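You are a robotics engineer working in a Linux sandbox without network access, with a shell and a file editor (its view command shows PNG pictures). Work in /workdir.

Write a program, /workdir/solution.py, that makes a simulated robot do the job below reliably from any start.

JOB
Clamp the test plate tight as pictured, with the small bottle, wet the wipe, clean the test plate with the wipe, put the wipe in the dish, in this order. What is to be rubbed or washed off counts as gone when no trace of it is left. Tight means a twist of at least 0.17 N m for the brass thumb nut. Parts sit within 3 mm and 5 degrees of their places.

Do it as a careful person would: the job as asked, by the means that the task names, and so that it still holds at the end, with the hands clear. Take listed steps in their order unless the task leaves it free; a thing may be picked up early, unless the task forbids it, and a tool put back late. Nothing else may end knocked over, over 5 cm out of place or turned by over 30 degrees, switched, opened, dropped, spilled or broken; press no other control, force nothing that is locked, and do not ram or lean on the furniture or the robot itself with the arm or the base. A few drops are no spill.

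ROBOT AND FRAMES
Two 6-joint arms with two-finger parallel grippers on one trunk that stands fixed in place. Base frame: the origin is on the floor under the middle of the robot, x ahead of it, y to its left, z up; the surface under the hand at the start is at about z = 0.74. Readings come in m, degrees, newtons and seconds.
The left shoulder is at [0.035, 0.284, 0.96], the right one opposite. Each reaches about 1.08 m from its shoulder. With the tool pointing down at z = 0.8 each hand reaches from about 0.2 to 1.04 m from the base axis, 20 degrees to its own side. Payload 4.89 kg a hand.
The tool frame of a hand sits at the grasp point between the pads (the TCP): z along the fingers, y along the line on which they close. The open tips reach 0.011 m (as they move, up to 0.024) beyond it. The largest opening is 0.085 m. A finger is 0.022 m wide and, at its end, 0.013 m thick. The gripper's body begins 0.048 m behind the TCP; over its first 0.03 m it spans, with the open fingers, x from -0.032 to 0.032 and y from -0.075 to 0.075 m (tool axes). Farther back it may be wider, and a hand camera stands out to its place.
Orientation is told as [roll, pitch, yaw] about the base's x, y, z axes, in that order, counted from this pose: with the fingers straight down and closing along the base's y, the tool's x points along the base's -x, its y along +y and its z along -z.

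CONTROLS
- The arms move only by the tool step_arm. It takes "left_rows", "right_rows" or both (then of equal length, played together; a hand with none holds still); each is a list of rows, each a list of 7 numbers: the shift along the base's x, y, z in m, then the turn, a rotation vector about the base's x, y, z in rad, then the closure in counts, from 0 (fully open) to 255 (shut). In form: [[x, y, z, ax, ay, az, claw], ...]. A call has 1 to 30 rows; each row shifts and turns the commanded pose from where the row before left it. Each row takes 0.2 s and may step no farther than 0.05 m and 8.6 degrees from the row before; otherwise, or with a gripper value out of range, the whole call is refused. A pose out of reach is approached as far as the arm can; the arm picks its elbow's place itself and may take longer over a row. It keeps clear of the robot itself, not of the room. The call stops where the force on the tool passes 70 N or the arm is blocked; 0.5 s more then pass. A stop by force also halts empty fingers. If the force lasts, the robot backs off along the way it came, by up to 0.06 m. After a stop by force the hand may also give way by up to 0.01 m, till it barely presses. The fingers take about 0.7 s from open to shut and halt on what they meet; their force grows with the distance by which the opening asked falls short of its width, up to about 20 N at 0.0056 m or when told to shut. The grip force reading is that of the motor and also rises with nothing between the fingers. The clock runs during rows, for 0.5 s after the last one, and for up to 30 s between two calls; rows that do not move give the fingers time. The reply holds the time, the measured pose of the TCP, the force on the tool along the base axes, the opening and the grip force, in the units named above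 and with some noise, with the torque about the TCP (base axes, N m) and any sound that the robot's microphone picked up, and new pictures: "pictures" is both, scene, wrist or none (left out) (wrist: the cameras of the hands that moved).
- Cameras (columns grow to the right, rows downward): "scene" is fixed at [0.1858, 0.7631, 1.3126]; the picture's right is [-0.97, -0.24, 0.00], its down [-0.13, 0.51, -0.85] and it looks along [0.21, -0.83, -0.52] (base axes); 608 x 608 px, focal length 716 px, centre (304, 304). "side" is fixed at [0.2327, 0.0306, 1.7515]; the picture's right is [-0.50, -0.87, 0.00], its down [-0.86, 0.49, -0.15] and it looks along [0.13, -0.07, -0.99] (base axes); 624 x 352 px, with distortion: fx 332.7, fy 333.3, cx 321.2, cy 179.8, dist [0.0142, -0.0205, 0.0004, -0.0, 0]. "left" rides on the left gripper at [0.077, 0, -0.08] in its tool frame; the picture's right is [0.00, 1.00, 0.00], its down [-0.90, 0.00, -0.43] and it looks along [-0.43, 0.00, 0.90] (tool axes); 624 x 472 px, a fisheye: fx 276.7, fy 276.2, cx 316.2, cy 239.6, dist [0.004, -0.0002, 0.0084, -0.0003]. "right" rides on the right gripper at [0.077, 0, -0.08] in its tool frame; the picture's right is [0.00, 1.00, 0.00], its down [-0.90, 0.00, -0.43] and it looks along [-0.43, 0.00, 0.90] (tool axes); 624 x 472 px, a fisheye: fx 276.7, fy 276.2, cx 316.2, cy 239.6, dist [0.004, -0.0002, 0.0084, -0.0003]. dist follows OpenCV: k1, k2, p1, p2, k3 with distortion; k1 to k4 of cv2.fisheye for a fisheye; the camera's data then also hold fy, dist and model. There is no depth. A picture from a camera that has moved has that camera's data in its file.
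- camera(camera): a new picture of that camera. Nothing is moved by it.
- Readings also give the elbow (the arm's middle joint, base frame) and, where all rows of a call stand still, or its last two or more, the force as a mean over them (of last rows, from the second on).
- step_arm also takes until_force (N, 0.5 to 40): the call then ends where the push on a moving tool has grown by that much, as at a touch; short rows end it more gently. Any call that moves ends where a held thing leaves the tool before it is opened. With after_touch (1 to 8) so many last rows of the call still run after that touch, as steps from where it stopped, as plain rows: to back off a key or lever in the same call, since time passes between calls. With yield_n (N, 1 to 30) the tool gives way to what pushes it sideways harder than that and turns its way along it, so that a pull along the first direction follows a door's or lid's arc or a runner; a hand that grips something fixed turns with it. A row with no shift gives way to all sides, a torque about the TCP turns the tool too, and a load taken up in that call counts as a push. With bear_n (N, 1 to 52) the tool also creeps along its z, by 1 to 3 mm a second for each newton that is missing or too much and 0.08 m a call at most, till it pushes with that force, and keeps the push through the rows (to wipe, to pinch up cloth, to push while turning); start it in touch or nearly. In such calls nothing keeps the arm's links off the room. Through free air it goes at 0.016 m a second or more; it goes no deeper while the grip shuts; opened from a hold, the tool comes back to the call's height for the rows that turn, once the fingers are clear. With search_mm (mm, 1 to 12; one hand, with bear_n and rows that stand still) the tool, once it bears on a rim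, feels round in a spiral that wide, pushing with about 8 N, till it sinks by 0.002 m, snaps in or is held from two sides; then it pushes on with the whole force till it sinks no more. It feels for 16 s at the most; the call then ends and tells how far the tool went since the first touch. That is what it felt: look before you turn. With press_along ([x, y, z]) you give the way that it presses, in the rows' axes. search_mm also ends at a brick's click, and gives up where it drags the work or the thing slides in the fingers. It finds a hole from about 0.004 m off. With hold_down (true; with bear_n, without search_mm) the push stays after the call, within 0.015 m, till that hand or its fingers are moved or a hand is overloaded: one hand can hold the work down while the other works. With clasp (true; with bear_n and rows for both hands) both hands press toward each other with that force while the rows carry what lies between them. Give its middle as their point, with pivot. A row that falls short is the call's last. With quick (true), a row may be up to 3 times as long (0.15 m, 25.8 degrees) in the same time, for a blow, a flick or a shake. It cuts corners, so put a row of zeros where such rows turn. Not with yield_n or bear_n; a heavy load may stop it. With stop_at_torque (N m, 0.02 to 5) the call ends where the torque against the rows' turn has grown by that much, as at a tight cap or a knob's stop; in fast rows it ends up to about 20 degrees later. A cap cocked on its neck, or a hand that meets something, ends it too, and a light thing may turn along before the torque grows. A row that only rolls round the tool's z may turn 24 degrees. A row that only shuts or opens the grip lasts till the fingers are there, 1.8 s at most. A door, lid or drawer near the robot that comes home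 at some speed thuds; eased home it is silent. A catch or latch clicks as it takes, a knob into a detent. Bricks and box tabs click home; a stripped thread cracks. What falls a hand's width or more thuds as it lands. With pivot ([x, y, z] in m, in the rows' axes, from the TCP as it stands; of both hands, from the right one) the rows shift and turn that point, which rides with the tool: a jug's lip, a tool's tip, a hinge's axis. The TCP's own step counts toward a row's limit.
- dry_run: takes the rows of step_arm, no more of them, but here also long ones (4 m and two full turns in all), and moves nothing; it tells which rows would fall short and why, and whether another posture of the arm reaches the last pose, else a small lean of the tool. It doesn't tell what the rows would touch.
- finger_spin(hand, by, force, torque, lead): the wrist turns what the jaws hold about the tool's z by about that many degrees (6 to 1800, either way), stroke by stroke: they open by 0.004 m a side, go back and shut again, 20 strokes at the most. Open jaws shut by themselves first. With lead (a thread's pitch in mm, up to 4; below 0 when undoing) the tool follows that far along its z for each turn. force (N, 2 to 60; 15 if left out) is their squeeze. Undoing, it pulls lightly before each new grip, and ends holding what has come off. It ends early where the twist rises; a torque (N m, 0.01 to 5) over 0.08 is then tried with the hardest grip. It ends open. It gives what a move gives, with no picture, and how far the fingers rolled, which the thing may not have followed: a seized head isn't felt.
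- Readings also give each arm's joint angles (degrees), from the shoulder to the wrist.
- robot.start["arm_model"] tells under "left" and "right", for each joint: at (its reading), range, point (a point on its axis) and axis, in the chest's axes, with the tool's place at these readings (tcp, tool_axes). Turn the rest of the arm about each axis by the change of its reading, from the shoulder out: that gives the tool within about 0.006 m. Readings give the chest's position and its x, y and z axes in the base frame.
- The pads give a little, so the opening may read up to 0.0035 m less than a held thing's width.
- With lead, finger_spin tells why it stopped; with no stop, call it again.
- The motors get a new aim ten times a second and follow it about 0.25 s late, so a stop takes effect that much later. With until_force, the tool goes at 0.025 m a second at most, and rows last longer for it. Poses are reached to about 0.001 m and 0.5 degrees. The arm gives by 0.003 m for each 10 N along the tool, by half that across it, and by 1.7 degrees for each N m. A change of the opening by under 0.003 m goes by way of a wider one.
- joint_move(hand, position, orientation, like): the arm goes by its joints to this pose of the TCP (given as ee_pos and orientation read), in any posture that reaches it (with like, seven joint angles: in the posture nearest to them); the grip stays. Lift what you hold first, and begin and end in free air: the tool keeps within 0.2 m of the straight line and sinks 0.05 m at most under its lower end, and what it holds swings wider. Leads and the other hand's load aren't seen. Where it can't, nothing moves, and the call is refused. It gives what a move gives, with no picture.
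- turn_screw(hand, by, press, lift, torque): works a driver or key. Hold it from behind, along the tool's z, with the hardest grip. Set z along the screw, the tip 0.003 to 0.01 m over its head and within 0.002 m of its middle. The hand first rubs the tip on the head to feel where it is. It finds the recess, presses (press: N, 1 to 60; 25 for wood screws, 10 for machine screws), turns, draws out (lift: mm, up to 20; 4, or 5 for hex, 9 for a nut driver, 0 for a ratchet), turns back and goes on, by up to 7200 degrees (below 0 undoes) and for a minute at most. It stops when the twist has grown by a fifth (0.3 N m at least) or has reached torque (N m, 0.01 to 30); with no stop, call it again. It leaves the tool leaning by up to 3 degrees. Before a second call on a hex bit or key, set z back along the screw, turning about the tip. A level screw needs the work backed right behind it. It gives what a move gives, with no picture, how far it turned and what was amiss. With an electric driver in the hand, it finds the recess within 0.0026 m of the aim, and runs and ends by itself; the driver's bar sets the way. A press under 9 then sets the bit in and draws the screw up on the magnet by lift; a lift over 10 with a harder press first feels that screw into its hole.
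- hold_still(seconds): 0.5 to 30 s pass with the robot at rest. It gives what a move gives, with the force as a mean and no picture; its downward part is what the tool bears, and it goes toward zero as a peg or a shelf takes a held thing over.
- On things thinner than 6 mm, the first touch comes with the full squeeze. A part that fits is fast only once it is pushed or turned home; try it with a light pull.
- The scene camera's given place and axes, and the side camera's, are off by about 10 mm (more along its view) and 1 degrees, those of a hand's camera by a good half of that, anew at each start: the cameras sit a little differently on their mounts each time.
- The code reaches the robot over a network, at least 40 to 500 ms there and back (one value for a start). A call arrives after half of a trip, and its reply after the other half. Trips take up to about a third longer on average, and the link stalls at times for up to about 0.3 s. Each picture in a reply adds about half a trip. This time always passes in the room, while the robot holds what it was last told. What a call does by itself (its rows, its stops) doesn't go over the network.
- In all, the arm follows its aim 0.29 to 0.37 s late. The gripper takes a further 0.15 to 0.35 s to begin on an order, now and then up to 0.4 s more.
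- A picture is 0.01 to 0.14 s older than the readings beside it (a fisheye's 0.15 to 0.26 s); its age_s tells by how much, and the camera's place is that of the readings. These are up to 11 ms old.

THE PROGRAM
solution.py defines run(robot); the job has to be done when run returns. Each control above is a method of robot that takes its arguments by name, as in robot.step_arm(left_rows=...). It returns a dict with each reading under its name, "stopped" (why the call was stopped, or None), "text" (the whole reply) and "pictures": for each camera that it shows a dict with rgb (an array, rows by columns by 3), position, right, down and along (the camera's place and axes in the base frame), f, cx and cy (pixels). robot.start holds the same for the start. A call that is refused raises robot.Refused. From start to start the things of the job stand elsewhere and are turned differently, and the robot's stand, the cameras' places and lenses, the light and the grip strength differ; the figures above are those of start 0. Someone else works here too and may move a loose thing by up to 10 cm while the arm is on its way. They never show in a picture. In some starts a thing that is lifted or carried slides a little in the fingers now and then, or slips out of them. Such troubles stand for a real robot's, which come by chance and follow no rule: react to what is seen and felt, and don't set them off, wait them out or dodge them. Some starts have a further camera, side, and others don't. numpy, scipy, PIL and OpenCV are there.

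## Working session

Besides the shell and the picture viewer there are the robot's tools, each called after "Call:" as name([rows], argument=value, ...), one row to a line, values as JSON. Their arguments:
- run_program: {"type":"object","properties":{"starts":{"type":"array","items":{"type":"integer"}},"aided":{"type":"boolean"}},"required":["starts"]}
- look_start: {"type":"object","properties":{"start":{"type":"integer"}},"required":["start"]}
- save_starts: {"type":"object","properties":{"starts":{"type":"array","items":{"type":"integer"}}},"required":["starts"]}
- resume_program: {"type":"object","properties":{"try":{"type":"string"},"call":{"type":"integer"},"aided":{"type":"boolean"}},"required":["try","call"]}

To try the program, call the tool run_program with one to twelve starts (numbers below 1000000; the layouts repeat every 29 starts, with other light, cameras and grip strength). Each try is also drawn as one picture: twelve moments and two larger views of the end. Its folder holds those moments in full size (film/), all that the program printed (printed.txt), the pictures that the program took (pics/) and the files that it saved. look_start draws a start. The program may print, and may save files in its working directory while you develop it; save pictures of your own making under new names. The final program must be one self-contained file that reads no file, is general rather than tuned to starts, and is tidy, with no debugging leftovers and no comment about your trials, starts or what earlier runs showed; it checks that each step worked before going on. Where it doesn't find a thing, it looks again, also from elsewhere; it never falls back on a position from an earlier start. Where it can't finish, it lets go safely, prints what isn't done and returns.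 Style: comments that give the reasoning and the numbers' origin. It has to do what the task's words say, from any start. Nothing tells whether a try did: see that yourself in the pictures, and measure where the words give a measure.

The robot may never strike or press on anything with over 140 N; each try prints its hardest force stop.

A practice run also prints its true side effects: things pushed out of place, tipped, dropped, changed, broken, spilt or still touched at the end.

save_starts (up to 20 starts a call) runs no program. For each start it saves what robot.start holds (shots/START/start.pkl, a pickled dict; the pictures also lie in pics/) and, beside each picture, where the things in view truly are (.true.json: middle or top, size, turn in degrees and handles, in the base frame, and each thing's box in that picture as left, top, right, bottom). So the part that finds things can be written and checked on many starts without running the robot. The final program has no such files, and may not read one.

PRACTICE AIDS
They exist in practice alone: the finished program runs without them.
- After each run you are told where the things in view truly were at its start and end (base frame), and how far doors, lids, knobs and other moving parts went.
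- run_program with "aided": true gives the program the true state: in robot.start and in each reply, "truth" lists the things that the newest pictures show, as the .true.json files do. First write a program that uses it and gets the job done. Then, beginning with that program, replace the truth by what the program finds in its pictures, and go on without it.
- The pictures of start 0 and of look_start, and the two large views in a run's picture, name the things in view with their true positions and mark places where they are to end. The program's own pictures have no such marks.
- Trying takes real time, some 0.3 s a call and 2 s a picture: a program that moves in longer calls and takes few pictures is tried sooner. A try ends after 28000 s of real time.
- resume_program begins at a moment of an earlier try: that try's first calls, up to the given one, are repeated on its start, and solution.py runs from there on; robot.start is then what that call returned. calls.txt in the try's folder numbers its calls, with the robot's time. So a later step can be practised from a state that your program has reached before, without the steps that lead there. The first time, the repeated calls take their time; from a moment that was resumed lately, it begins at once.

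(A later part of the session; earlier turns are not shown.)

Call:
run_program(starts=[0,3,8,10,13], aided=true)

```text
start 0: the program ran to its end; ended at 107 s after 63 calls; force stops 0; side effects: none; picture: runs/039_start0/film.png
truly, at the start (base frame, m): test plate middle [0.33, 0.16, 0.749], turned 85.0 degrees; head clamp bar middle [0.458, 0.247, 0.746], turned 83.0 degrees; tail clamp bar middle [0.585, 0.179, 0.747], turned 88.0 degrees; brass thumb nut middle [0.523, -0.235, 0.747], turned -43.0 degrees; brass thumb nut middle [0.567, 0.025, 0.747], turned -173.0 degrees; small bottle middle [0.377, -0.248, 0.813], turned -88.0 degrees; wipe middle [0.302, -0.26, 0.743]; waste top [0.534, -0.129, 0.744], turned -86.0 degrees; small bottle flip lid middle [0.408, -0.247, 0.902], turned to 130.0 degrees (shut 0.0, open 140.0); small bottle cap middle [0.377, -0.248, 0.88], turned -88.0 degrees; dish middle [0.534, -0.129, 0.751], turned -86.0 degrees; leaflet middle [0.74, -0.086, 0.873], turned -89.0 degrees; scrap tray middle [0.402, 0.455, 0.757], turned -90.0 degrees
truly, at the end (base frame, m): test plate middle [0.33, 0.16, 0.749], turned 85.0 degrees; head clamp bar middle [0.458, 0.247, 0.746], turned 83.0 degrees; tail clamp bar middle [0.585, 0.179, 0.747], turned 88.0 degrees; brass thumb nut middle [0.523, -0.235, 0.747], turned -43.0 degrees; brass thumb nut middle [0.567, 0.025, 0.747], turned -173.0 degrees; small bottle middle [0.378, -0.248, 0.813], turned -88.0 degrees; wipe middle [0.302, -0.26, 0.743]; waste top [0.534, -0.129, 0.744], turned -86.0 degrees; small bottle cap middle [0.378, -0.248, 0.88], turned -88.0 degrees; small bottle flip lid middle [0.409, -0.247, 0.902], turned to 130.2 degrees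 (shut 0.0, open 140.0); dish middle [0.534, -0.129, 0.751], turned -86.0 degrees; keeper cap middle [0.402, 0.59, 0.874], turned -90.0 degrees; gum pipe middle [0.402, 0.695, 0.853], turned -90.0 degrees; steel roller middle [0.402, 0.695, 0.819], turned -90.0 degrees; leaflet middle [0.74, -0.086, 0.873], turned -89.0 degrees; new blue roller middle [0.402, 0.695, 0.786], turned -90.0 degrees
truly, parts that move: small bottle flip lid turns from 0 (shut) to 140 (open) degrees: 130 at the start, 130 to 130.2 on the way, 130.2 at the end
right 0.0481 0.4
111:0.7 112:0.4 113:0.2 114:2.1 115:2.0 116:5.5 117:5.6 118:7.6 119:7.5 120:9.8 121:10.0 122:12.0 123:11.1 124:11.5 125:11.8 126:15.7 127:15.9 128:19.4 129:20.1 130:19.8
112:0.5 113:0.1 114:3.6 115:3.5 116:5.9 117:6.0 118:7.7 119:7.4 120:10.6 121:9.8 122:11.3 123:11.4 124:12.2 125:11.5 126:16.0 127:15.6 128:20.3
113:1.1 114:1.3 115:5.2 116:5.9 117:5.7 118:5.9 119:7.6 120:7.5 121:11.7 122:11.7 123:11.6 124:11.3 125:16.2 126:15.7 127:19.7 128:20.0 255:20.0

start 3: the program ran to its end; ended at 93 s after 63 calls; force stops 0; side effects: none; picture: runs/039_start3/film.png
truly, at the start (base frame, m): test plate middle [0.346, 0.209, 0.749], turned -89.0 degrees; head clamp bar middle [0.461, 0.255, 0.746], turned -92.0 degrees; tail clamp bar middle [0.523, 0.138, 0.747], turned -85.0 degrees; brass thumb nut middle [0.391, -0.246, 0.747], turned -42.0 degrees; brass thumb nut middle [0.582, 0.122, 0.747], turned -120.0 degrees; small bottle middle [0.524, -0.283, 0.813], turned -145.0 degrees; wipe middle [0.302, -0.26, 0.743]; waste top [0.559, -0.142, 0.744], turned -110.0 degrees; small bottle flip lid middle [0.542, -0.309, 0.902], turned to 130.0 degrees (shut 0.0, open 140.0); small bottle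 cap middle [0.524, -0.283, 0.88], turned -145.0 degrees; keeper cap middle [0.402, 0.59, 0.874], turned -90.0 degrees; scrap tray middle [0.402, 0.455, 0.757], turned -90.0 degrees; dish middle [0.559, -0.142, 0.751], turned -110.0 degrees; leaflet middle [0.751, 0.035, 0.873], turned -91.0 degrees; leaflet middle [0.691, 0.695, 0.873], turned -90.0 degrees; gum pipe middle [0.402, 0.695, 0.853], turned -90.0 degrees
truly, at the end (base frame, m): test plate middle [0.346, 0.209, 0.749], turned -89.0 degrees; head clamp bar middle [0.461, 0.255, 0.746], turned -92.0 degrees; tail clamp bar middle [0.523, 0.138, 0.747], turned -85.0 degrees; brass thumb nut middle [0.391, -0.246, 0.747], turned -42.0 degrees; brass thumb nut middle [0.582, 0.122, 0.747], turned -120.0 degrees; small bottle middle [0.523, -0.282, 0.813], turned -146.0 degrees; wipe middle [0.302, -0.26, 0.743]; waste top [0.559, -0.142, 0.744], turned -110.0 degrees; small bottle cap middle [0.523, -0.282, 0.88], turned -146.0 degrees; small bottle flip lid middle [0.54, -0.308, 0.902], turned to 130.2 degrees (shut 0.0, open 140.0); dish middle [0.559, -0.142, 0.751], turned -110.0 degrees; keeper cap middle [0.402, 0.59, 0.874], turned -90.0 degrees; leaflet middle [0.751, 0.035, 0.873], turned -91.0 degrees; gum pipe middle [0.402, 0.695, 0.853], turned -90.0 degrees; steel roller middle [0.402, 0.695, 0.819], turned -90.0 degrees; keeper cap middle [0.402, 0.8, 0.874], turned -90.0 degrees
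truly, parts that move: small bottle flip lid turns from 0 (shut) to 140 (open) degrees: 130 at the start, 130 to 130.2 on the way, 130.2 at the end
right 0.0491 3.4
111:3.6 112:3.7 113:4.3 114:12.5 115:12.2 116:12.1 117:12.4 118:12.7 119:13.2 120:16.6 121:16.5 122:20.7 123:20.9 124:25.7 125:25.8 126:25.1 127:25.1 128:25.5 129:25.7 130:33.6
112:6.5 113:6.5 114:6.3 115:6.3 116:11.7 117:11.9 118:16.2 119:17.1 120:16.6 121:16.3 122:21.3 123:20.9 124:25.1 125:25.1 126:25.2 127:25.8 128:25.4
113:5.8 114:5.3 115:11.5 116:12.0 117:12.5 118:12.1 119:16.8 120:17.0 121:20.4 122:20.7 123:21.4 124:21.1 125:24.9 126:25.3 127:25.7 128:26.0 255:41.7

start 8: the program ran to its end; ended at 93 s after 63 calls; force stops 0; side effects: none; picture: runs/039_start8/film.png
truly, at the start (base frame, m): test plate middle [0.362, 0.123, 0.749], turned -93.0 degrees; head clamp bar middle [0.496, 0.165, 0.746], turned -81.0 degrees; tail clamp bar middle [0.551, 0.107, 0.747], turned -92.0 degrees; brass thumb nut middle [0.582, -0.079, 0.747], turned -151.0 degrees; brass thumb nut middle [0.603, 0.028, 0.747], turned 152.0 degrees; small bottle middle [0.438, -0.395, 0.813], turned 94.0 degrees; wipe middle [0.352, -0.36, 0.743]; waste top [0.602, -0.223, 0.744], turned -88.0 degrees; small bottle cap middle [0.438, -0.395, 0.88], turned 94.0 degrees; small bottle flip lid middle [0.407, -0.398, 0.902], turned to 130.0 degrees (shut 0.0, open 140.0); leaflet middle [0.786, -0.054, 0.873], turned -93.0 degrees; dish middle [0.602, -0.223, 0.751], turned -88.0 degrees; scrap tray middle [0.452, 0.355, 0.757], turned -90.0 degrees; light switch rocker middle [0.946, -0.52, 1.143], turned to 7.0 degrees (shut -7.0, open 7.0); keeper cap middle [0.452, 0.49, 0.874], turned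 -90.0 degrees
truly, at the end (base frame, m): test plate middle [0.362, 0.123, 0.749], turned -93.0 degrees; head clamp bar middle [0.496, 0.165, 0.746], turned -81.0 degrees; tail clamp bar middle [0.551, 0.107, 0.747], turned -92.0 degrees; brass thumb nut middle [0.582, -0.079, 0.747], turned -151.0 degrees; brass thumb nut middle [0.603, 0.028, 0.747], turned 152.0 degrees; small bottle middle [0.438, -0.395, 0.813], turned 94.0 degrees; wipe middle [0.352, -0.36, 0.743]; waste top [0.602, -0.223, 0.744], turned -88.0 degrees; small bottle cap middle [0.438, -0.395, 0.88], turned 94.0 degrees; small bottle flip lid middle [0.407, -0.397, 0.902], turned to 130.2 degrees (shut 0.0, open 140.0); keeper cap middle [0.452, 0.49, 0.874], turned -90.0 degrees; dish middle [0.602, -0.223, 0.751], turned -88.0 degrees; gum pipe middle [0.452, 0.595, 0.853], turned -90.0 degrees; keeper cap middle [0.452, 0.7, 0.874], turned -90.0 degrees; steel roller middle [0.452, 0.595, 0.819], turned -90.0 degrees; new blue roller middle [0.452, 0.595, 0.786], turned -90.0 degrees
truly, parts that move: small bottle flip lid turns from 0 (shut) to 140 (open) degrees: 130 at the start, 130 to 130.2 on the way, 130.2 at the end; light switch rocker turns from -7 (shut) to 7 (open) degrees: 7 at the start, 7 to 7 on the way, 7 at the end
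right 0.0494 3.0
111:2.8 112:5.6 113:5.5 114:8.9 115:8.7 116:11.5 117:11.5 118:14.6 119:14.9 120:14.6 121:14.5 122:18.0 123:17.5 124:17.6 125:18.0 126:23.4 127:23.7 128:29.4 129:29.9 130:29.6
112:4.5 113:4.0 114:8.8 115:8.8 116:11.9 117:11.9 118:14.9 119:14.8 120:14.6 121:15.5 122:17.5 123:17.9 124:17.8 125:17.2 126:24.0 127:23.6 128:29.7
113:6.7 114:7.4 115:8.9 116:9.0 117:11.2 118:11.5 119:14.8 120:15.3 121:18.0 122:17.3 123:17.1 124:17.5 125:23.1 126:23.6 127:23.5 128:23.1 255:29.5

start 10: the program ran to its end; ended at 98 s after 63 calls; force stops 0; side effects: none; picture: runs/039_start10/film.png
truly, at the start (base frame, m): test plate middle [0.423, 0.111, 0.749], turned -84.0 degrees; head clamp bar middle [0.545, 0.156, 0.746], turned -95.0 degrees; tail clamp bar middle [0.692, 0.07, 0.747], turned -91.0 degrees; brass thumb nut middle [0.506, -0.34, 0.747], turned 93.0 degrees; brass thumb nut middle [0.617, -0.045, 0.747], turned 151.0 degrees; small bottle middle [0.571, -0.402, 0.813], turned 132.0 degrees; wipe middle [0.402, -0.36, 0.743]; waste top [0.639, -0.237, 0.744], turned -96.0 degrees; small bottle cap middle [0.571, -0.402, 0.88], turned 132.0 degrees; small bottle flip lid middle [0.548, -0.423, 0.902], turned to 130.0 degrees (shut 0.0, open 140.0); leaflet middle [0.838, -0.194, 0.873], turned -94.0 degrees; dish middle [0.639, -0.237, 0.751], turned -96.0 degrees; scrap tray middle [0.502, 0.355, 0.757], turned -90.0 degrees; keeper cap middle [0.502, 0.49, 0.874], turned -90.0 degrees
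truly, at the end (base frame, m): test plate middle [0.423, 0.111, 0.749], turned -84.0 degrees; head clamp bar middle [0.545, 0.156, 0.746], turned -95.0 degrees; tail clamp bar middle [0.692, 0.07, 0.747], turned -91.0 degrees; brass thumb nut middle [0.506, -0.34, 0.747], turned 93.0 degrees; brass thumb nut middle [0.617, -0.045, 0.747], turned 151.0 degrees; small bottle middle [0.571, -0.402, 0.813], turned 132.0 degrees; wipe middle [0.402, -0.36, 0.743]; waste top [0.639, -0.237, 0.744], turned -96.0 degrees; small bottle cap middle [0.571, -0.402, 0.88], turned 132.0 degrees; small bottle flip lid middle [0.548, -0.423, 0.902], turned to 130.2 degrees (shut 0.0, open 140.0); dish middle [0.639, -0.237, 0.751], turned -96.0 degrees; leaflet middle [0.838, -0.194, 0.873], turned -94.0 degrees; keeper cap middle [0.502, 0.49, 0.874], turned -90.0 degrees; gum pipe middle [0.502, 0.595, 0.853], turned -90.0 degrees; steel roller middle [0.502, 0.595, 0.819], turned -90.0 degrees; new blue roller middle [0.502, 0.595, 0.786], turned -90.0 degrees
truly, parts that move: small bottle flip lid turns from 0 (shut) to 140 (open) degrees: 130 at the start, 130 to 130.2 on the way, 130.2 at the end
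right 0.0491 3.8
111:3.5 112:3.4 113:3.6 114:11.3 115:10.6 116:10.6 117:10.6 118:11.2 119:11.1 120:14.9 121:14.7 122:18.6 123:18.4 124:21.8 125:22.6 126:21.9 127:22.2 128:22.3 129:22.2 130:29.5
112:5.2 113:5.5 114:7.4 115:7.3 116:10.8 117:10.6 118:14.7 119:14.1 120:14.7 121:15.0 122:18.3 123:18.1 124:21.9 125:22.3 126:22.5 127:22.3 128:22.6
113:8.9 114:8.1 115:8.4 116:8.4 117:10.7 118:11.2 119:14.3 120:14.9 121:18.6 122:18.1 123:18.4 124:19.0 125:22.6 126:21.9 127:22.2 128:22.7 255:37.7

start 13: the program ran to its end; ended at 98 s after 63 calls; force stops 0; side effects: none; picture: runs/039_start13/film.png
truly, at the start (base frame, m): test plate middle [0.437, 0.221, 0.749], turned -91.0 degrees; head clamp bar middle [0.555, 0.261, 0.746], turned -97.0 degrees; tail clamp bar middle [0.644, 0.185, 0.747], turned -72.0 degrees; brass thumb nut middle [0.641, 0.039, 0.747], turned 179.0 degrees; brass thumb nut middle [0.584, -0.053, 0.747], turned -96.0 degrees; small bottle middle [0.586, -0.286, 0.813], turned -124.0 degrees; wipe middle [0.402, -0.26, 0.743]; waste top [0.626, -0.164, 0.744], turned -96.0 degrees; small bottle flip lid middle [0.612, -0.303, 0.902], turned to 130.0 degrees (shut 0.0, open 140.0); small bottle cap middle [0.586, -0.286, 0.88], turned -124.0 degrees; dish middle [0.626, -0.164, 0.751], turned -96.0 degrees; keeper cap middle [0.502, 0.59, 0.874], turned -90.0 degrees; scrap tray middle [0.502, 0.455, 0.757], turned -90.0 degrees; leaflet middle [0.84, 0.085, 0.873], turned -87.0 degrees; light switch rocker middle [0.996, -0.42, 1.143], turned to 7.0 degrees (shut -7.0, open 7.0); gum pipe middle [0.502, 0.695, 0.853], turned -90.0 degrees
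truly, at the end (base frame, m): test plate middle [0.437, 0.221, 0.749], turned -91.0 degrees; head clamp bar middle [0.555, 0.261, 0.746], turned -97.0 degrees; tail clamp bar middle [0.644, 0.185, 0.747], turned -72.0 degrees; brass thumb nut middle [0.641, 0.039, 0.747], turned 179.0 degrees; brass thumb nut middle [0.584, -0.053, 0.747], turned -96.0 degrees; small bottle middle [0.587, -0.286, 0.813], turned -124.0 degrees; wipe middle [0.402, -0.26, 0.743]; waste top [0.626, -0.164, 0.744], turned -96.0 degrees; small bottle cap middle [0.587, -0.286, 0.88], turned -124.0 degrees; small bottle flip lid middle [0.613, -0.304, 0.902], turned to 130.2 degrees (shut 0.0, open 140.0); dish middle [0.626, -0.164, 0.751], turned -96.0 degrees; keeper cap middle [0.502, 0.59, 0.874], turned -90.0 degrees; gum pipe middle [0.502, 0.695, 0.853], turned -90.0 degrees; leaflet middle [0.84, 0.085, 0.873], turned -87.0 degrees; steel roller middle [0.502, 0.695, 0.819], turned -90.0 degrees; keeper cap middle [0.502, 0.8, 0.874], turned -90.0 degrees
truly, parts that move: small bottle flip lid turns from 0 (shut) to 140 (open) degrees: 130 at the start, 130 to 130.2 on the way, 130.2 at the end; light switch rocker turns from -7 (shut) to 7 (open) degrees: 7 at the start, 7 to 7 on the way, 7 at the end
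right 0.0495 0.8
111:1.4 112:4.2 113:4.0 114:6.8 115:5.9 116:8.4 117:9.1 118:10.8 119:10.9 120:11.1 121:10.8 122:13.2 123:13.3 124:13.1 125:13.0 126:17.3 127:17.8 128:21.8 129:21.5 130:21.6
112:4.5 113:5.5 114:4.9 115:5.2 116:8.6 117:8.3 118:10.7 119:10.5 120:10.5 121:11.0 122:13.2 123:12.5 124:13.2 125:12.9 126:16.6 127:17.6 128:21.6
113:5.2 114:5.3 115:6.5 116:6.6 117:9.1 118:8.3 119:10.8 120:11.1 121:13.2 122:13.2 123:12.6 124:13.4 125:17.0 126:17.2 127:17.5 128:16.6 255:21.5
```

```bash
cd /workdir; ls; ls dev src; wc -l src/*.py; cat src/a.py src/b.py
```

```text
__pycache__
dev
pics
runs
shots
solution.py
src
src_v1
start0
truth.txt
dev:
build.sh
cal1.py
cam.py
dbg.py
e1.py
e10.py
e11.py
e12.py
e13.py
e14.py
e15.py
e16.py
e17.py
e18.py
e19.py
e2.py
e3.py
e4.py
e5.py
e6.py
e7.py
e8.py
e9.py
ed.py
ft.py
gaps.py
kin.py
kin_all.py
lay.py
lay3.py
lib0.py
m2.py
m3.py
mont.py
mos.py
pl.py
sim.py
t1.py
t10.py
t11.py
t12.py
t13.py
t14.py
t15.py
t16.py
t17.py
t18.py
t2.py
t3.py
t4.py
t5.py
t6.py
t7.py
t8.py
t9.py
tr.py
vt.py
wrap.py
x_dose1.py
x_dose2.py
x_dose_head.py
x_stair.py
x_truth.py
x_wet.py

src:
a.py
b.py
c.py
d.py
e.py
f.py
g.py
h.py
  141 src/a.py
  201 src/b.py
  244 src/c.py
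  198 src/d.py
  323 src/e.py
  153 src/f.py
  155 src/g.py
  347 src/h.py
 1762 total
"""Clamp the test plate, wet the wipe, clean the plate and put the wipe in the dish.

The clamp base is fixed to the table.  It is the frame for the whole job and the target on
which both hand cameras are calibrated.  Loose things are found by colour in top views made
from several pictures, and measured by fitting their edges to close pictures, also in the hand.
Lengths are in m and angles in degrees.  The sizes of things were measured on the parts; those
of the gripper come from its description.
"""
import itertools

import cv2
import numpy as np
from numpy.linalg import inv
from scipy import ndimage
from scipy.spatial.transform import Rotation

TABLE = 0.74


class Trouble(Exception):
    """A step went wrong; it may be tried again after a new look."""


# ---------------------------------------------------------------- frames

def frame(x=0.0, y=0.0, z=0.0, yaw=0.0, pitch=0.0, roll=0.0):
    """A frame as a 4 x 4 matrix.  Its first five numbers make a pose; hands never need to roll."""
    a, b, c = np.diag(np.radians([roll, pitch, yaw]))
    return twist([x, y, z, *c]) @ twist([0, 0, 0, *b]) @ twist([0, 0, 0, *a])


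def twist(v):
    """The frame of a shift v[:3] and a rotation vector v[3:] (rad)."""
    F = np.eye(4)
    F[:3, :3] = cv2.Rodrigues(np.array(v[3:], float))[0]
    F[:3, 3] = v[:3]
    return F


def step_between(A, B):
    """Shift and rotation vector, in the robot's axes, that lead from frame A to frame B."""
    return np.concatenate([B[:3, 3] - A[:3, 3], Rotation.from_matrix(B[:3, :3] @ A[:3, :3].T).as_rotvec()])


def stepped(A, step):
    B = twist(step)
    B[:3, :3] = B[:3, :3] @ A[:3, :3]
    B[:3, 3] += A[:3, 3]
    return B


def place(F, points):
    return np.asarray(points, float) @ F[:3, :3].T + F[:3, 3]


def local(F, points):
    return (np.asarray(points, float) - F[:3, 3]) @ F[:3, :3]


def yaw_of(F):
    # Read from the y axis, which stays level however the frame is pitched.
    return np.degrees(np.arctan2(-F[0, 1], F[1, 1]))


def pose_of(F):
    return np.array([*F[:3, 3], yaw_of(F), -np.degrees(np.arcsin(F[2, 0]))])


def raised(pose, by):
    return pose + np.array([0, 0, by, 0, 0])


def at_height(pose, z):
    return raised(pose, z - pose[2])


def subdivide(poses, shift, turn):
    """The poses that follow the first one in steps of at most shift (m) and turn (degrees)."""
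    out = []
    for a, b in itertools.pairwise(poses):
        count = int(np.ceil(max(np.linalg.norm((b - a)[:3]) / shift, np.linalg.norm((b - a)[3:]) / turn) - 1e-6))
        out += [a + (b - a) * (k + 1) / count for k in range(count)]
    return out


def wrap(angle, period=360.0):
    return (angle + period / 2) % period - period / 2


def apart(A, B):
    return np.hypot(*(A[:2, 3] - B[:2, 3]))


def ramp(x, low, high):
    return np.clip((x - low) / (high - low), 0, 1)


# ---------------------------------------------------------------- the gripper's shape

def claw_for(opening):
    """Closure count that gives this opening (measured on the gripper)."""
    return int(round(np.interp(opening, [0, 0.018, 0.035, 0.052, 0.085], [255, 200, 150, 100, 0])))


def tip_depth(opening):
    """How far the fingertips reach beyond the TCP; they swing forward as they shut."""
    return np.interp(opening, [0.025, 0.035, 0.052, 0.07, 0.085], [0.024, 0.0232, 0.0208, 0.0165, 0.011])


def gripper_balls(opening):
    """The gripper as balls (x, y, z, radius) in the hand frame.

    The hand frame sits at the TCP and is parallel to the robot's axes when the orientation
    reads zero: z leads back to the wrist, the fingers close along y, the camera is at -x.
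    """
    tip, pad = -tip_depth(opening), opening / 2
    balls = [(0, 0, 0.078, 0.032), (0, 0, 0.105, 0.04), (0, 0, 0.135, 0.04), (0, 0, 0.17, 0.042),
             (-0.084, 0, 0.094, 0.026), (-0.055, 0, 0.112, 0.016), (0.048, 0, 0.115, 0.02)]
    for side in (-1, 1):
        balls += [(x, side * (pad + 0.0065), tip + z, 0.0065)
                  for x in (-0.005, 0.005) for z in (0.005, 0.014, 0.023, 0.032, 0.041)]
        balls += [(x, side * (pad + y), tip + z, 0.011)
                  for x in (-0.007, 0.007) for y, z in ((0.011, 0.054), (0.023, 0.054))]
        balls += [(0, side * (0.046 + pad / 4), 0.062, 0.018), (0, side * 0.046, 0.085, 0.018),
                  (0, side * (0.018 + pad / 2), tip + 0.074, 0.018)]
    return np.array(balls)


def carried(F, balls):
    return np.c_[place(F, balls[:, :3]), balls[:, 3]]


def gap(balls, blocks):
    """The least distance between balls and blocks; a block is a frame, half sizes and a rounding."""
    return min(((np.linalg.norm(np.maximum(abs(local(F, balls[:, :3])) - half, 0), axis=1) - balls[:, 3]).min()
                - radius for F, half, radius in blocks), default=1.0)


def swept(poses, balls):
    """The balls of a hand at many places on its way through the poses."""
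    return np.concatenate([carried(frame(*pose), balls) for pose in [poses[0], *subdivide(poses, 0.015, 8)]])


# ---------------------------------------------------------------- pictures

class View:
    """A picture of a hand's fisheye camera."""

    def __init__(self, picture, hand, hand_frame, opening):
        self.rgb = picture["rgb"].astype(np.float32)
        self.hand, self.hand_frame, self.opening = hand, hand_frame, opening
        u, _, vt = np.linalg.svd(np.array([picture["right"], picture["down"], picture["along"]]).T)
        self.given = np.eye(4)
        self.given[:3, :3], self.given[:3, 3] = u @ vt, picture["position"]
        self.focal = np.array([picture["f"], picture["fy"]])
        self.centre = np.array([picture["cx"], picture["cy"]])
        self.dist = picture["dist"]
        self.table_colour = None

    @property
    def camera(self):
        F = self.given @ self.hand.mount
        F[:2, 3] -= self.hand.bias
        return F

    def project(self, points, camera=None):
        p = local(self.camera if camera is None else camera, points)
        r = np.hypot(p[..., 0], p[..., 1]) + 1e-12
        t = np.arctan2(r, p[..., 2])
        t = t * np.polyval([*self.dist[::-1], 1], t * t)
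        return p[..., :2] * (t / r)[..., None] * self.focal + self.centre

    def free_pixels(self, margin=0.003):
        """Mask of the pixels that are inside the lens circle and not hidden by the fingers."""
        rows, cols = self.rgb.shape[:2]
        mask = np.zeros((rows, cols), np.uint8)
        cv2.circle(mask, (cols // 2, rows // 2), int(0.48 * cols), 1, -1)
        mask[:4] = mask[-4:] = 0
        balls = gripper_balls(self.opening)
        balls = balls[balls[:, 2] < 0.09]
        centres = place(self.hand_frame, balls[:, :3])
        distance = np.linalg.norm(centres - self.camera[:3, 3], axis=1)
        for (u, v), r in zip(self.project(centres), (balls[:, 3] + margin) / distance * self.focal[0]):
            cv2.circle(mask, (int(u), int(v)), int(r + 1), 0, -1)
        return mask

    def sample(self, pixels, image=None):
        """Colours (or the values of another image) at an array of pixels."""
        grid = pixels.astype(np.float32).reshape(-1, pixels.shape[-2], 2)
        out = cv2.remap(self.rgb if image is None else image, grid, None, cv2.INTER_LINEAR)
        return out.reshape(pixels.shape[:-1] + out.shape[2:])

    def colours(self, points):
        """Colours at world points, divided by the table's, and which of the points are seen."""
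        pixels = self.project(points)
        return self.sample(pixels) / self.table_colour, self.sample(pixels, self.free_pixels()) > 0

    def balance(self, base):
        """Take the table's colour from the ground round the base, most of which is bare."""
        x, y = np.meshgrid(np.arange(-0.11, 0.26, 0.008), np.arange(-0.29, 0.42, 0.008))
        ground = np.stack([x, y, 0 * x], -1)[(abs(x) > 0.11) | (abs(y) > 0.145)]
        pixels = self.project(place(base, ground))
        rgb = self.sample(pixels)[self.sample(pixels, self.free_pixels()) > 0] + 1
        tint = rgb / rgb.mean(1, keepdims=True)
        if self.hand.tint is None:
            self.hand.tint = np.median(tint, 0)
        bare = np.abs(tint - self.hand.tint).max(1) < 0.04
        if bare.sum() > 40:
            self.hand.brightness = np.median(rgb[bare].mean(1))
        self.table_colour = (self.hand.tint * self.hand.brightness).astype(np.float32)


# ---------------------------------------------------------------- fitting edges

# Weights on the table-balanced (r, g, b) that are higher inside a thing than round it.
DARK, RED, BLUE, YELLOW = (-1 / 3, -1 / 3, -1 / 3), (1, -1, 0), (-1, 0, 1), (0.5, 0.5, -1)
ANY = (0, 0, 0)  # for an edge whose background may be lighter or darker


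def edge_points(xy, normal, z, colour, wall=0.0, fillet=0.0):
    """Rows of: point on a top edge, level outward normal, colour weights, wall, fillet.

    Where the camera sees the wall under an edge, the outline is the wall's foot.  A wall of
    nan means that the edge is used only where it is the outline itself.
    """
    return np.array([[*p, z, *n, 0, *colour, wall, fillet] for p, n in zip(xy, normal)])


def rectangle(x0, x1, y0, y1, z, colour, spacing=0.004, **more):
    xy, normal = [], []
    for a, b, n in (((x0, y0), (x1, y0), (0, -1)), ((x0, y1), (x1, y1), (0, 1)),
                    ((x0, y0), (x0, y1), (-1, 0)), ((x1, y0), (x1, y1), (1, 0))):
        length = np.hypot(b[0] - a[0], b[1] - a[1])
        count, corner = max(10, int(length / spacing)), min(0.2, 0.008 / length)
        xy += [np.add(a, t * np.subtract(b, a)) for t in np.linspace(corner, 1 - corner, count)]
        normal += [n] * count
    return edge_points(xy, normal, z, colour, **more)


def circle(x, y, radius, z, colour, count=32, **more):
    turn = np.linspace(0, 2 * np.pi, count, endpoint=False)
    normal = np.stack([np.cos(turn), np.sin(turn)], 1)
    return edge_points(normal * radius + (x, y), normal, z, colour, **more)


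def outline(edges, F, view, blockers):
    """The edge points that this view should show, moved onto the outline (in the frame F)."""
    eye = local(F, view.camera[:3, 3])
    point, normal, wall, fillet = edges[:, :3].copy(), edges[:, 3:6], edges[:, 9], edges[:, 10]
    facing = ((eye - point) * normal).sum(1)
    point[:, 2] -= np.where(facing > 0, np.nan_to_num(wall), 0)
    # On a rounded edge the outline lies where the ray grazes the rounding.
    graze = np.cross(point - eye, np.cross([0, 0, 1], normal))
    graze *= np.sign((graze * normal).sum(1, keepdims=True)) / np.linalg.norm(graze, axis=1, keepdims=True)
    point += fillet[:, None] * (graze - normal - [0, 0, 1])
    world = place(F, point)
    seen = view.sample(view.project(world), view.free_pixels()) > 0
    seen &= ~(np.isnan(wall) & (facing > -0.01)) & ~hidden(world, view.camera[:3, 3], blockers)
    return point[seen], normal[seen], edges[seen, 6:9]


def hidden(points, eye, blockers):
    """Which points lie behind one of the blocks."""
    out = np.zeros(len(points), bool)
    rays = points - eye
    length = (rays ** 2).sum(1)
    for F, half, radius in blockers:
        start, size = local(F, eye), np.add(half, radius + 0.001)
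        near = start @ start - (rays @ (F[:3, 3] - eye)) ** 2 / length < size @ size
        ray = rays[near] @ F[:3, :3] + 1e-12
        a, b = (-size - start) / ray, (size - start) / ray
        out[near] |= np.minimum(a, b).max(1) < np.minimum(np.maximum(a, b).min(1), 1)
    return out


def find_edges(view, F, point, normal, colour, reach):
    """Look across each edge point, up to reach to both sides, for the strongest colour step.

    Gives the pixels found, the pixel normals and which steps are clear enough to count.
    """
    pixel = view.project(place(F, point))
    along = view.project(place(F, point + 0.001 * np.cross([0, 0, 1], normal))) - pixel
    out = view.project(place(F, point + 0.001 * normal)) - pixel
    along /= np.linalg.norm(along, axis=1, keepdims=True)
    across = along[:, ::-1] * [1, -1]
    per_mm = (across * out).sum(1)
    across *= np.sign(per_mm)[:, None]
    window = np.clip(abs(per_mm) * reach * 1000, 1.5, 30)
    s = np.arange(-int(window.max()) - 5, int(window.max()) + 5.1, 0.5)
    line = pixel[:, None] + across[:, None] * s[:, None]
    rgb = sum(view.sample(line + side * along[:, None]) for side in (-1, 0, 1)) / 3 / view.table_colour
    change, s = rgb[:, :-4] - rgb[:, 4:], s[2:-2]
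    step = np.where(colour.any(1, keepdims=True), (change * colour[:, None]).sum(2), abs(change).mean(2))
    best = np.where(abs(s) <= window[:, None], step, -9).argmax(1)
    near = best[:, None] + np.arange(-4, 5)
    values = np.take_along_axis(step, near, 1)
    peak = values[:, 4]
    weight = np.clip(values - 0.5 * peak[:, None], 0, None) + 1e-9
    shift = (weight * s[near]).sum(1) / weight.sum(1)
    clear = (peak > 0.05) & (peak >= values[:, 2:7].max(1))
    return pixel + across * shift[:, None], across, clear


def fit(edges, F, views, spread, reach=0.006, blockers=()):
    """Move the frame F till the edges lie on those in the views.

    spread tells how far F may be off along and about its own axes (m, rad; zero holds it).
    Six more entries let the mount of the views' camera be fitted too.  Gives the new frame and
    the share of the visible edges that were found in place: of those that face x or of those
    that face y, whichever is less, as a bar shifted along itself still matches with its sides.
    """
    spread = np.r_[spread, np.zeros(12 - len(spread))]
    free, x = np.flatnonzero(spread), np.zeros(12)

    def misses(x, found):
        at, mount = F @ twist(x[:6]), twist(x[6:])
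        return np.concatenate([((view.project(place(at, point), view.camera @ mount) - pixel) * across).sum(1)
                               for view, point, pixel, across in found])

    shown = [(view, *outline(edges, F, view, blockers)) for view in views]
    shown = [item for item in shown if len(item[1])]
    mount_before = views[0].hand.mount
    for window in np.geomspace(reach, 0.0007, 5):
        views[0].hand.mount = mount_before @ twist(x[6:])
        steps = [find_edges(view, F @ twist(x[:6]), *rest, window) for view, *rest in shown]
        views[0].hand.mount = mount_before
        found = [(view, point[clear], pixel[clear], across[clear])
                 for (view, point, _, _), (pixel, across, clear) in zip(shown, steps)]
        if sum(len(item[1]) for item in found) < 12:
            return F, 0.0
        for _ in range(4):
            # Gauss-Newton with Cauchy weights, so that stray edges count for little.
            miss = misses(x, found)
            J = np.stack([(misses(x + 1e-5 * np.eye(12)[i], found) - miss) / 1e-5 for i in free], 1)
            weight = 1 / (1 + (miss / max(0.4, 1.5 * np.median(abs(miss)))) ** 2)
            prior = 1 / spread[free] ** 2
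            x[free] -= np.linalg.solve((J.T * weight) @ J + np.diag(prior), J.T @ (weight * miss) + prior * x[free])
    views[0].hand.mount = mount_before @ twist(x[6:])
    good = np.concatenate([clear for _, _, clear in steps])
    good[good] = abs(misses(x, found)) < 1.5
    facing = np.concatenate([normal[:, :2] for _, _, normal, _ in shown]) ** 2
    return F @ twist(x[:6]), (good @ facing / (facing.sum(0) + 1)).min()
```

```bash
cd /workdir; cat src/c.py
```

```text
# ---------------------------------------------------------------- the things of the job

class Thing:
    """A thing with its frame at the middle of its underside and x along its length.

    size is its box, tone tells from table-balanced colours how much a spot looks like it,
    edges are fitted to pictures, and blocks (middle, half sizes, rounding) stand for it when
    the hand has to keep clear.  period is the turn after which it looks the same (0: round).
    """

    def __init__(self, name, size, tone, edges, period, blocks=None, level=None):
        self.name, self.size, self.tone, self.edges, self.period = name, np.array(size), tone, edges, period
        self.shape = blocks or [((0, 0, size[2] / 2), self.size / 2, 0.0)]
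        self.level = size[2] * 0.7 if level is None else level
        self.balls = np.array([(*np.add(middle, p), radius) for middle, half, radius in self.shape for p in
                               itertools.product(*(np.linspace(-h, h, int(np.ceil(h / 0.01)) + 1) for h in half))])
        self.frame, self.hint, self.crumpled = None, None, False

    def lose(self, near):
        """The thing's place is no longer known; it is likely to be near this frame."""
        self.frame, self.hint = None, frame(*near[:2, 3], TABLE)

    def blocks(self, F=None):
        F = self.frame if F is None else F
        return [] if F is None else [(F @ frame(*middle), half, radius) for middle, half, radius in self.shape]

    def template(self, u, v):
        """The tone expected at these spots: 1 on the thing, 0 in a rim round it, else nan."""
        if self.period:
            outside = np.maximum(abs(u) - self.size[0] / 2, abs(v) - self.size[1] / 2)
        else:
            outside = np.hypot(u, v) - self.size[0] / 2
        return np.where(outside < 0.012, 1 - ramp(outside, -0.001, 0.003), np.nan)


class Plate(Thing):
    """The plate looks pale, with two blue pictures and a step wedge that tell its turn."""

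    def template(self, u, v):
        tone = 0.35 * super().template(u, v)
        tone[(abs(abs(u) - 0.045) < 0.041) & (abs(v - 0.001) < 0.0335)] = 1
        tone[(abs(u + 0.02) < 0.024) & (abs(v + 0.0415) < 0.005)] = 1
        tone[np.hypot(u - 0.046, v - 0.003) < 0.031] = 0.55
        tone[(v > -0.018) & (abs(u + 0.046) < 0.5 * (0.022 - v))] = 0.4
        return tone


class Wipe(Thing):
    """Once pinched, the wet wipe stays a bow tie with no edges to fit: 30 mm at the waist, 58 at the ends."""

    def crumple(self):
        self.crumpled, self.tone, self.period = True, damp_tone, 180

    def template(self, u, v):
        if not self.crumpled:
            return super().template(u, v)
        outside = np.maximum(abs(u) - 0.036, abs(v) - 0.015 - 0.38 * abs(u))
        return np.where(outside < 0.012, 1 - ramp(outside, -0.003, 0.003), np.nan)


def chroma(rgb, weights):
    """A colour difference with the brightness divided out, so that shadows don't count."""
    return rgb @ np.array(weights, np.float32) / (rgb.mean(-1) + 0.02)


# The limits lie between the table (0) and the things: bare metal and white cloth read about
# 0.25 on BLUE, the print and the cap 0.5 to 1, the red bar 1.2 on RED, brass 1 on YELLOW.
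def grey_tone(rgb):
    return ramp(chroma(rgb, BLUE), 0.04, 0.16)


def damp_tone(rgb):
    # Wet cloth (0.17 on BLUE) is less blue than the plate, darker than metal and lighter than the base.
    return np.interp(chroma(rgb, BLUE), (0.04, 0.1, 0.22, 0.28), (0, 1, 1, 0)) * np.interp(
        rgb.mean(-1), (0.4, 0.55, 1.0, 1.2), (0, 1, 1, 0))


def print_tone(rgb):
    return ramp(chroma(rgb, BLUE), 0.0, 0.75)


def red_tone(rgb):
    return ramp(chroma(rgb, RED), 0.35, 0.8)


def brass_tone(rgb):
    return ramp(chroma(rgb, YELLOW), 0.12, 0.45) * (1 - red_tone(rgb))


def navy_tone(rgb):
    return ramp(chroma(rgb, BLUE), 0.36, 0.54) * (1 - ramp(rgb[..., 1], 0.75, 0.9))


def dark_tone(rgb):
    return 1 - ramp(rgb.mean(-1), 0.6, 0.85)


BASE_TOP, SHEET = 0.016, 0.0006
STUD_X, STUD_Y, STUD_TOP = 0.054, 0.060, 0.037
PIN_X, PIN_TOP = -0.063, 0.0275
HOLE = (0.5, 0, -1)  # a hole is darker or, with the table behind it, less blue than the metal


def make_base():
    studs = [((STUD_X, y, STUD_TOP / 2), (0, 0, STUD_TOP / 2 - 0.003), 0.003) for y in (-STUD_Y, STUD_Y)]
    pins = [((PIN_X, y, PIN_TOP / 2), (0, 0, PIN_TOP / 2 - 0.003), 0.003) for y in (-0.11, 0.11)]
    # The foot lies in its own shadow, so only the rounded top edges are used.
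    edges = rectangle(-0.1003, 0.1003, -0.1353, 0.1353, BASE_TOP, DARK, wall=np.nan, fillet=0.0025)
    return Thing("base", (0.2, 0.27, BASE_TOP), dark_tone, edges, 180,
                 [((0, 0, BASE_TOP / 2), (0.1, 0.135, BASE_TOP / 2), 0)] + studs + pins, BASE_TOP)


def make_plate():
    # The lip stands along the +y edge, next to the holes.
    edges = np.concatenate([rectangle(x0, x1, -0.0327, 0.0343, SHEET, BLUE, 0.003)
                            for x0, x1 in ((-0.086, -0.004), (0.004, 0.086))])
    edges = edges[(abs(edges[:, 0] - 0.046) > 0.021) | (edges[:, 4] < 0.5)]  # the flower reaches the rim
    wedge = rectangle(-0.06, 0.0035, -0.0466, -0.0367, SHEET, BLUE, 0.003)
    rim = rectangle(-0.1, 0.1, -0.075, 0.075, SHEET, BLUE, 0.008)
    edges = np.concatenate([edges, wedge[wedge[:, 4] < -0.5], rim[rim[:, 4] < 0.5]]
                           + [circle(x, STUD_X, 0.0036, SHEET, HOLE, 16) for x in (-STUD_Y, STUD_Y)])
    return Plate("plate", (0.2, 0.15, 0.018), print_tone, edges, 360,
                 [((0, 0, 0), (0.1, 0.075, SHEET / 2), 0), ((0, 0.075, 0.009), (0.1, SHEET / 2, 0.009), 0)], SHEET)


def make_head_bar():
    # Its side walls mirror the table, so the top edges count from every side.
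    edges = np.concatenate([rectangle(-0.095, 0.095, -0.011, 0.011, 0.013, ANY)]
                           + [circle(x, 0, 0.0034, 0.013, DARK, 20) for x in (-STUD_Y, STUD_Y)])
    return Thing("silver bar", (0.19, 0.022, 0.013), grey_tone, edges, 180)


def make_tail_bar():
    return Thing("red bar", (0.24, 0.018, 0.015), red_tone,
                 rectangle(-0.1198, 0.1198, -0.0088, 0.0088, 0.015, RED, wall=0.015), 180)


def make_nut():
    # A knurled disc on a narrower collar.
    edges = np.r_[circle(0, 0, 0.0122, 0.0142, YELLOW, 40, wall=0.0102), circle(0, 0, 0.0038, 0.0142, DARK, 16)]
    return Thing("nut", (0.025, 0.025, 0.015), brass_tone, edges, 0, [((0, 0, 0.0075), (0, 0, 0), 0.0125)])


def make_bottle():
    # It is found by its cap; x points the way that the open lid hangs.
    blocks = [((0, 0, 0.06), (0, 0, 0.05), 0.025), ((0, 0, 0.137), (0, 0, 0), 0.02),
              ((0.031, 0, 0.162), (0, 0, 0), 0.019)]
    return Thing("bottle", (0.034, 0.034, 0.175), navy_tone,
                 circle(0, 0, 0.016, 0.147, (-1, 0, 0.7), 40, wall=0.017), 0, blocks, 0.141)


def make_wipe():
    return Wipe("wipe", (0.075, 0.075, 0.004), grey_tone,
                rectangle(-0.0375, 0.0375, -0.0375, 0.0375, 0.004, BLUE, wall=0.003), 90)


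def make_dish():
    walls = [((x * 0.061, y * 0.051, 0.011), (0.004 if x else 0.065, 0.004 if y else 0.055, 0.011), 0)
             for x, y in ((1, 0), (-1, 0), (0, 1), (0, -1))]
    return Thing("dish", (0.13, 0.11, 0.022), grey_tone,
                 rectangle(-0.065, 0.065, -0.055, 0.055, 0.022, BLUE, wall=np.nan), 180, walls)


# ---------------------------------------------------------------- searching

def top_view(tone, views, points, blockers):
    """The mean tone over the views at a grid of world points; nan where none sees them."""
    total, weights = 0.0, 0.0
    for view in views:
        rgb, seen = view.colours(points)
        seen &= ~hidden(points.reshape(-1, 3), view.camera[:3, 3], blockers).reshape(seen.shape)
        # Flat views smear whatever has height, so steep ones count most; under 20 degrees not at all.
        ray = view.camera[:3, 3] - points
        steep = ray[..., 2] / np.linalg.norm(ray, axis=-1)
        weight = np.where(seen & (steep > 0.34), steep ** 8, 0)
        total, weights = total + weight * tone(rgb), weights + weight
    return np.where(weights > 0, total / (weights + 1e-12), np.nan)


def likely_places(thing, views, area, blockers, cell, doubtful=None):
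    """Slide and turn the thing's template over a top view; gives the three best (score, frame).

    area is a frame on the surface and the x and y limits of the search in it.  Where
    doubtful(x, y) is true, bare table doesn't count against the thing.
    """
    F, (x0, x1), (y0, y1) = area
    x, y = np.meshgrid(np.arange(x0, x1, cell), np.arange(y0, y1, cell), indexing="ij")
    tone = top_view(thing.tone, views, place(F, np.stack([x, y, 0 * x + thing.level], -1)), blockers)
    if doubtful:
        tone[doubtful(x, y) & (tone < 0.15)] = np.nan
    seen = np.isfinite(tone).astype(np.float32)
    tone = np.nan_to_num(tone).astype(np.float32)
    half = int(np.hypot(*thing.size[:2]) / 2 / cell) + 6
    a, b = np.mgrid[-half:half + 1, -half:half + 1] * cell

    def correlate(image, kernel):
        return cv2.filter2D(image, -1, kernel.astype(np.float32), borderType=cv2.BORDER_CONSTANT)

    turns = np.arange(0, thing.period or 1, 4)
    scores = []
    for turn in np.radians(turns):
        t = thing.template(a * np.cos(turn) + b * np.sin(turn), b * np.cos(turn) - a * np.sin(turn))
        w = np.isfinite(t) / np.isfinite(t).sum()
        variance, t = np.nanvar(t), np.nan_to_num(t)
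        error = correlate(tone ** 2, w) - 2 * correlate(tone, w * t) + correlate(seen, w * t * t)
        # 1 is a perfect match and 0 no better than a plain surface; what is hidden proves nothing.
        match = 1 - error / np.maximum(correlate(seen, w), 0.05) / variance
        scores.append(match * np.sqrt(abs(correlate(seen, t / t.sum()))))
    scores, out = np.array(scores), []
    for _ in range(3):
        k, i, j = np.unravel_index(scores.argmax(), scores.shape)
        out.append((scores[k, i, j], F @ frame(x[i, j], y[i, j], 0, turns[k])))
        alike = abs(wrap(turns - turns[k], thing.period or 360)) < 30
        scores[alike, max(i - 6, 0):i + 7, max(j - 6, 0):j + 7] = -1
    return out


def settle(thing, F, views, blockers, reach=0.007):
    """Fit a thing that rests on something: it lies about level, at about the height of F."""
    if thing.period:
        return fit(thing.edges, F, views, [0.01, 0.01, 0, 0, 0, 0.1], reach, blockers)
    return fit(thing.edges, F, views, [0.01, 0.01], reach, blockers)


def search(thing, views, area, blockers, cell=0.003, doubtful=None):
    """How well the thing's look and edges match the views at best (0: nowhere), and its frame there."""
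    best = 0.0, None
    for score, F in likely_places(thing, views, area, blockers, cell, doubtful):
        if score > 0.35:
            F, quality = (F, 1.0) if thing.crumpled else settle(thing, F, views, blockers, 2.5 * cell)
            if quality > 0.3 and score * quality > best[0]:
                best = score * quality, F
    return best


def turn_to_lid(F, views):
    """Turn the bottle's frame so that x points where the lid, a disc leaning 50 degrees, is seen."""
    disc = place(frame(0.031, 0, 0.162, pitch=-50), circle(0, 0, 0.012, 0, DARK, 16)[:, :3])
    turns = np.arange(0, 360, 4)
    tone = top_view(navy_tone, views, np.array([place(F @ frame(yaw=turn), disc) for turn in turns]), [])
    score = ndimage.gaussian_filter1d(np.nan_to_num(tone, nan=0.3).mean(1), 3, mode="wrap")
    return F @ frame(yaw=turns[score.argmax()])
```

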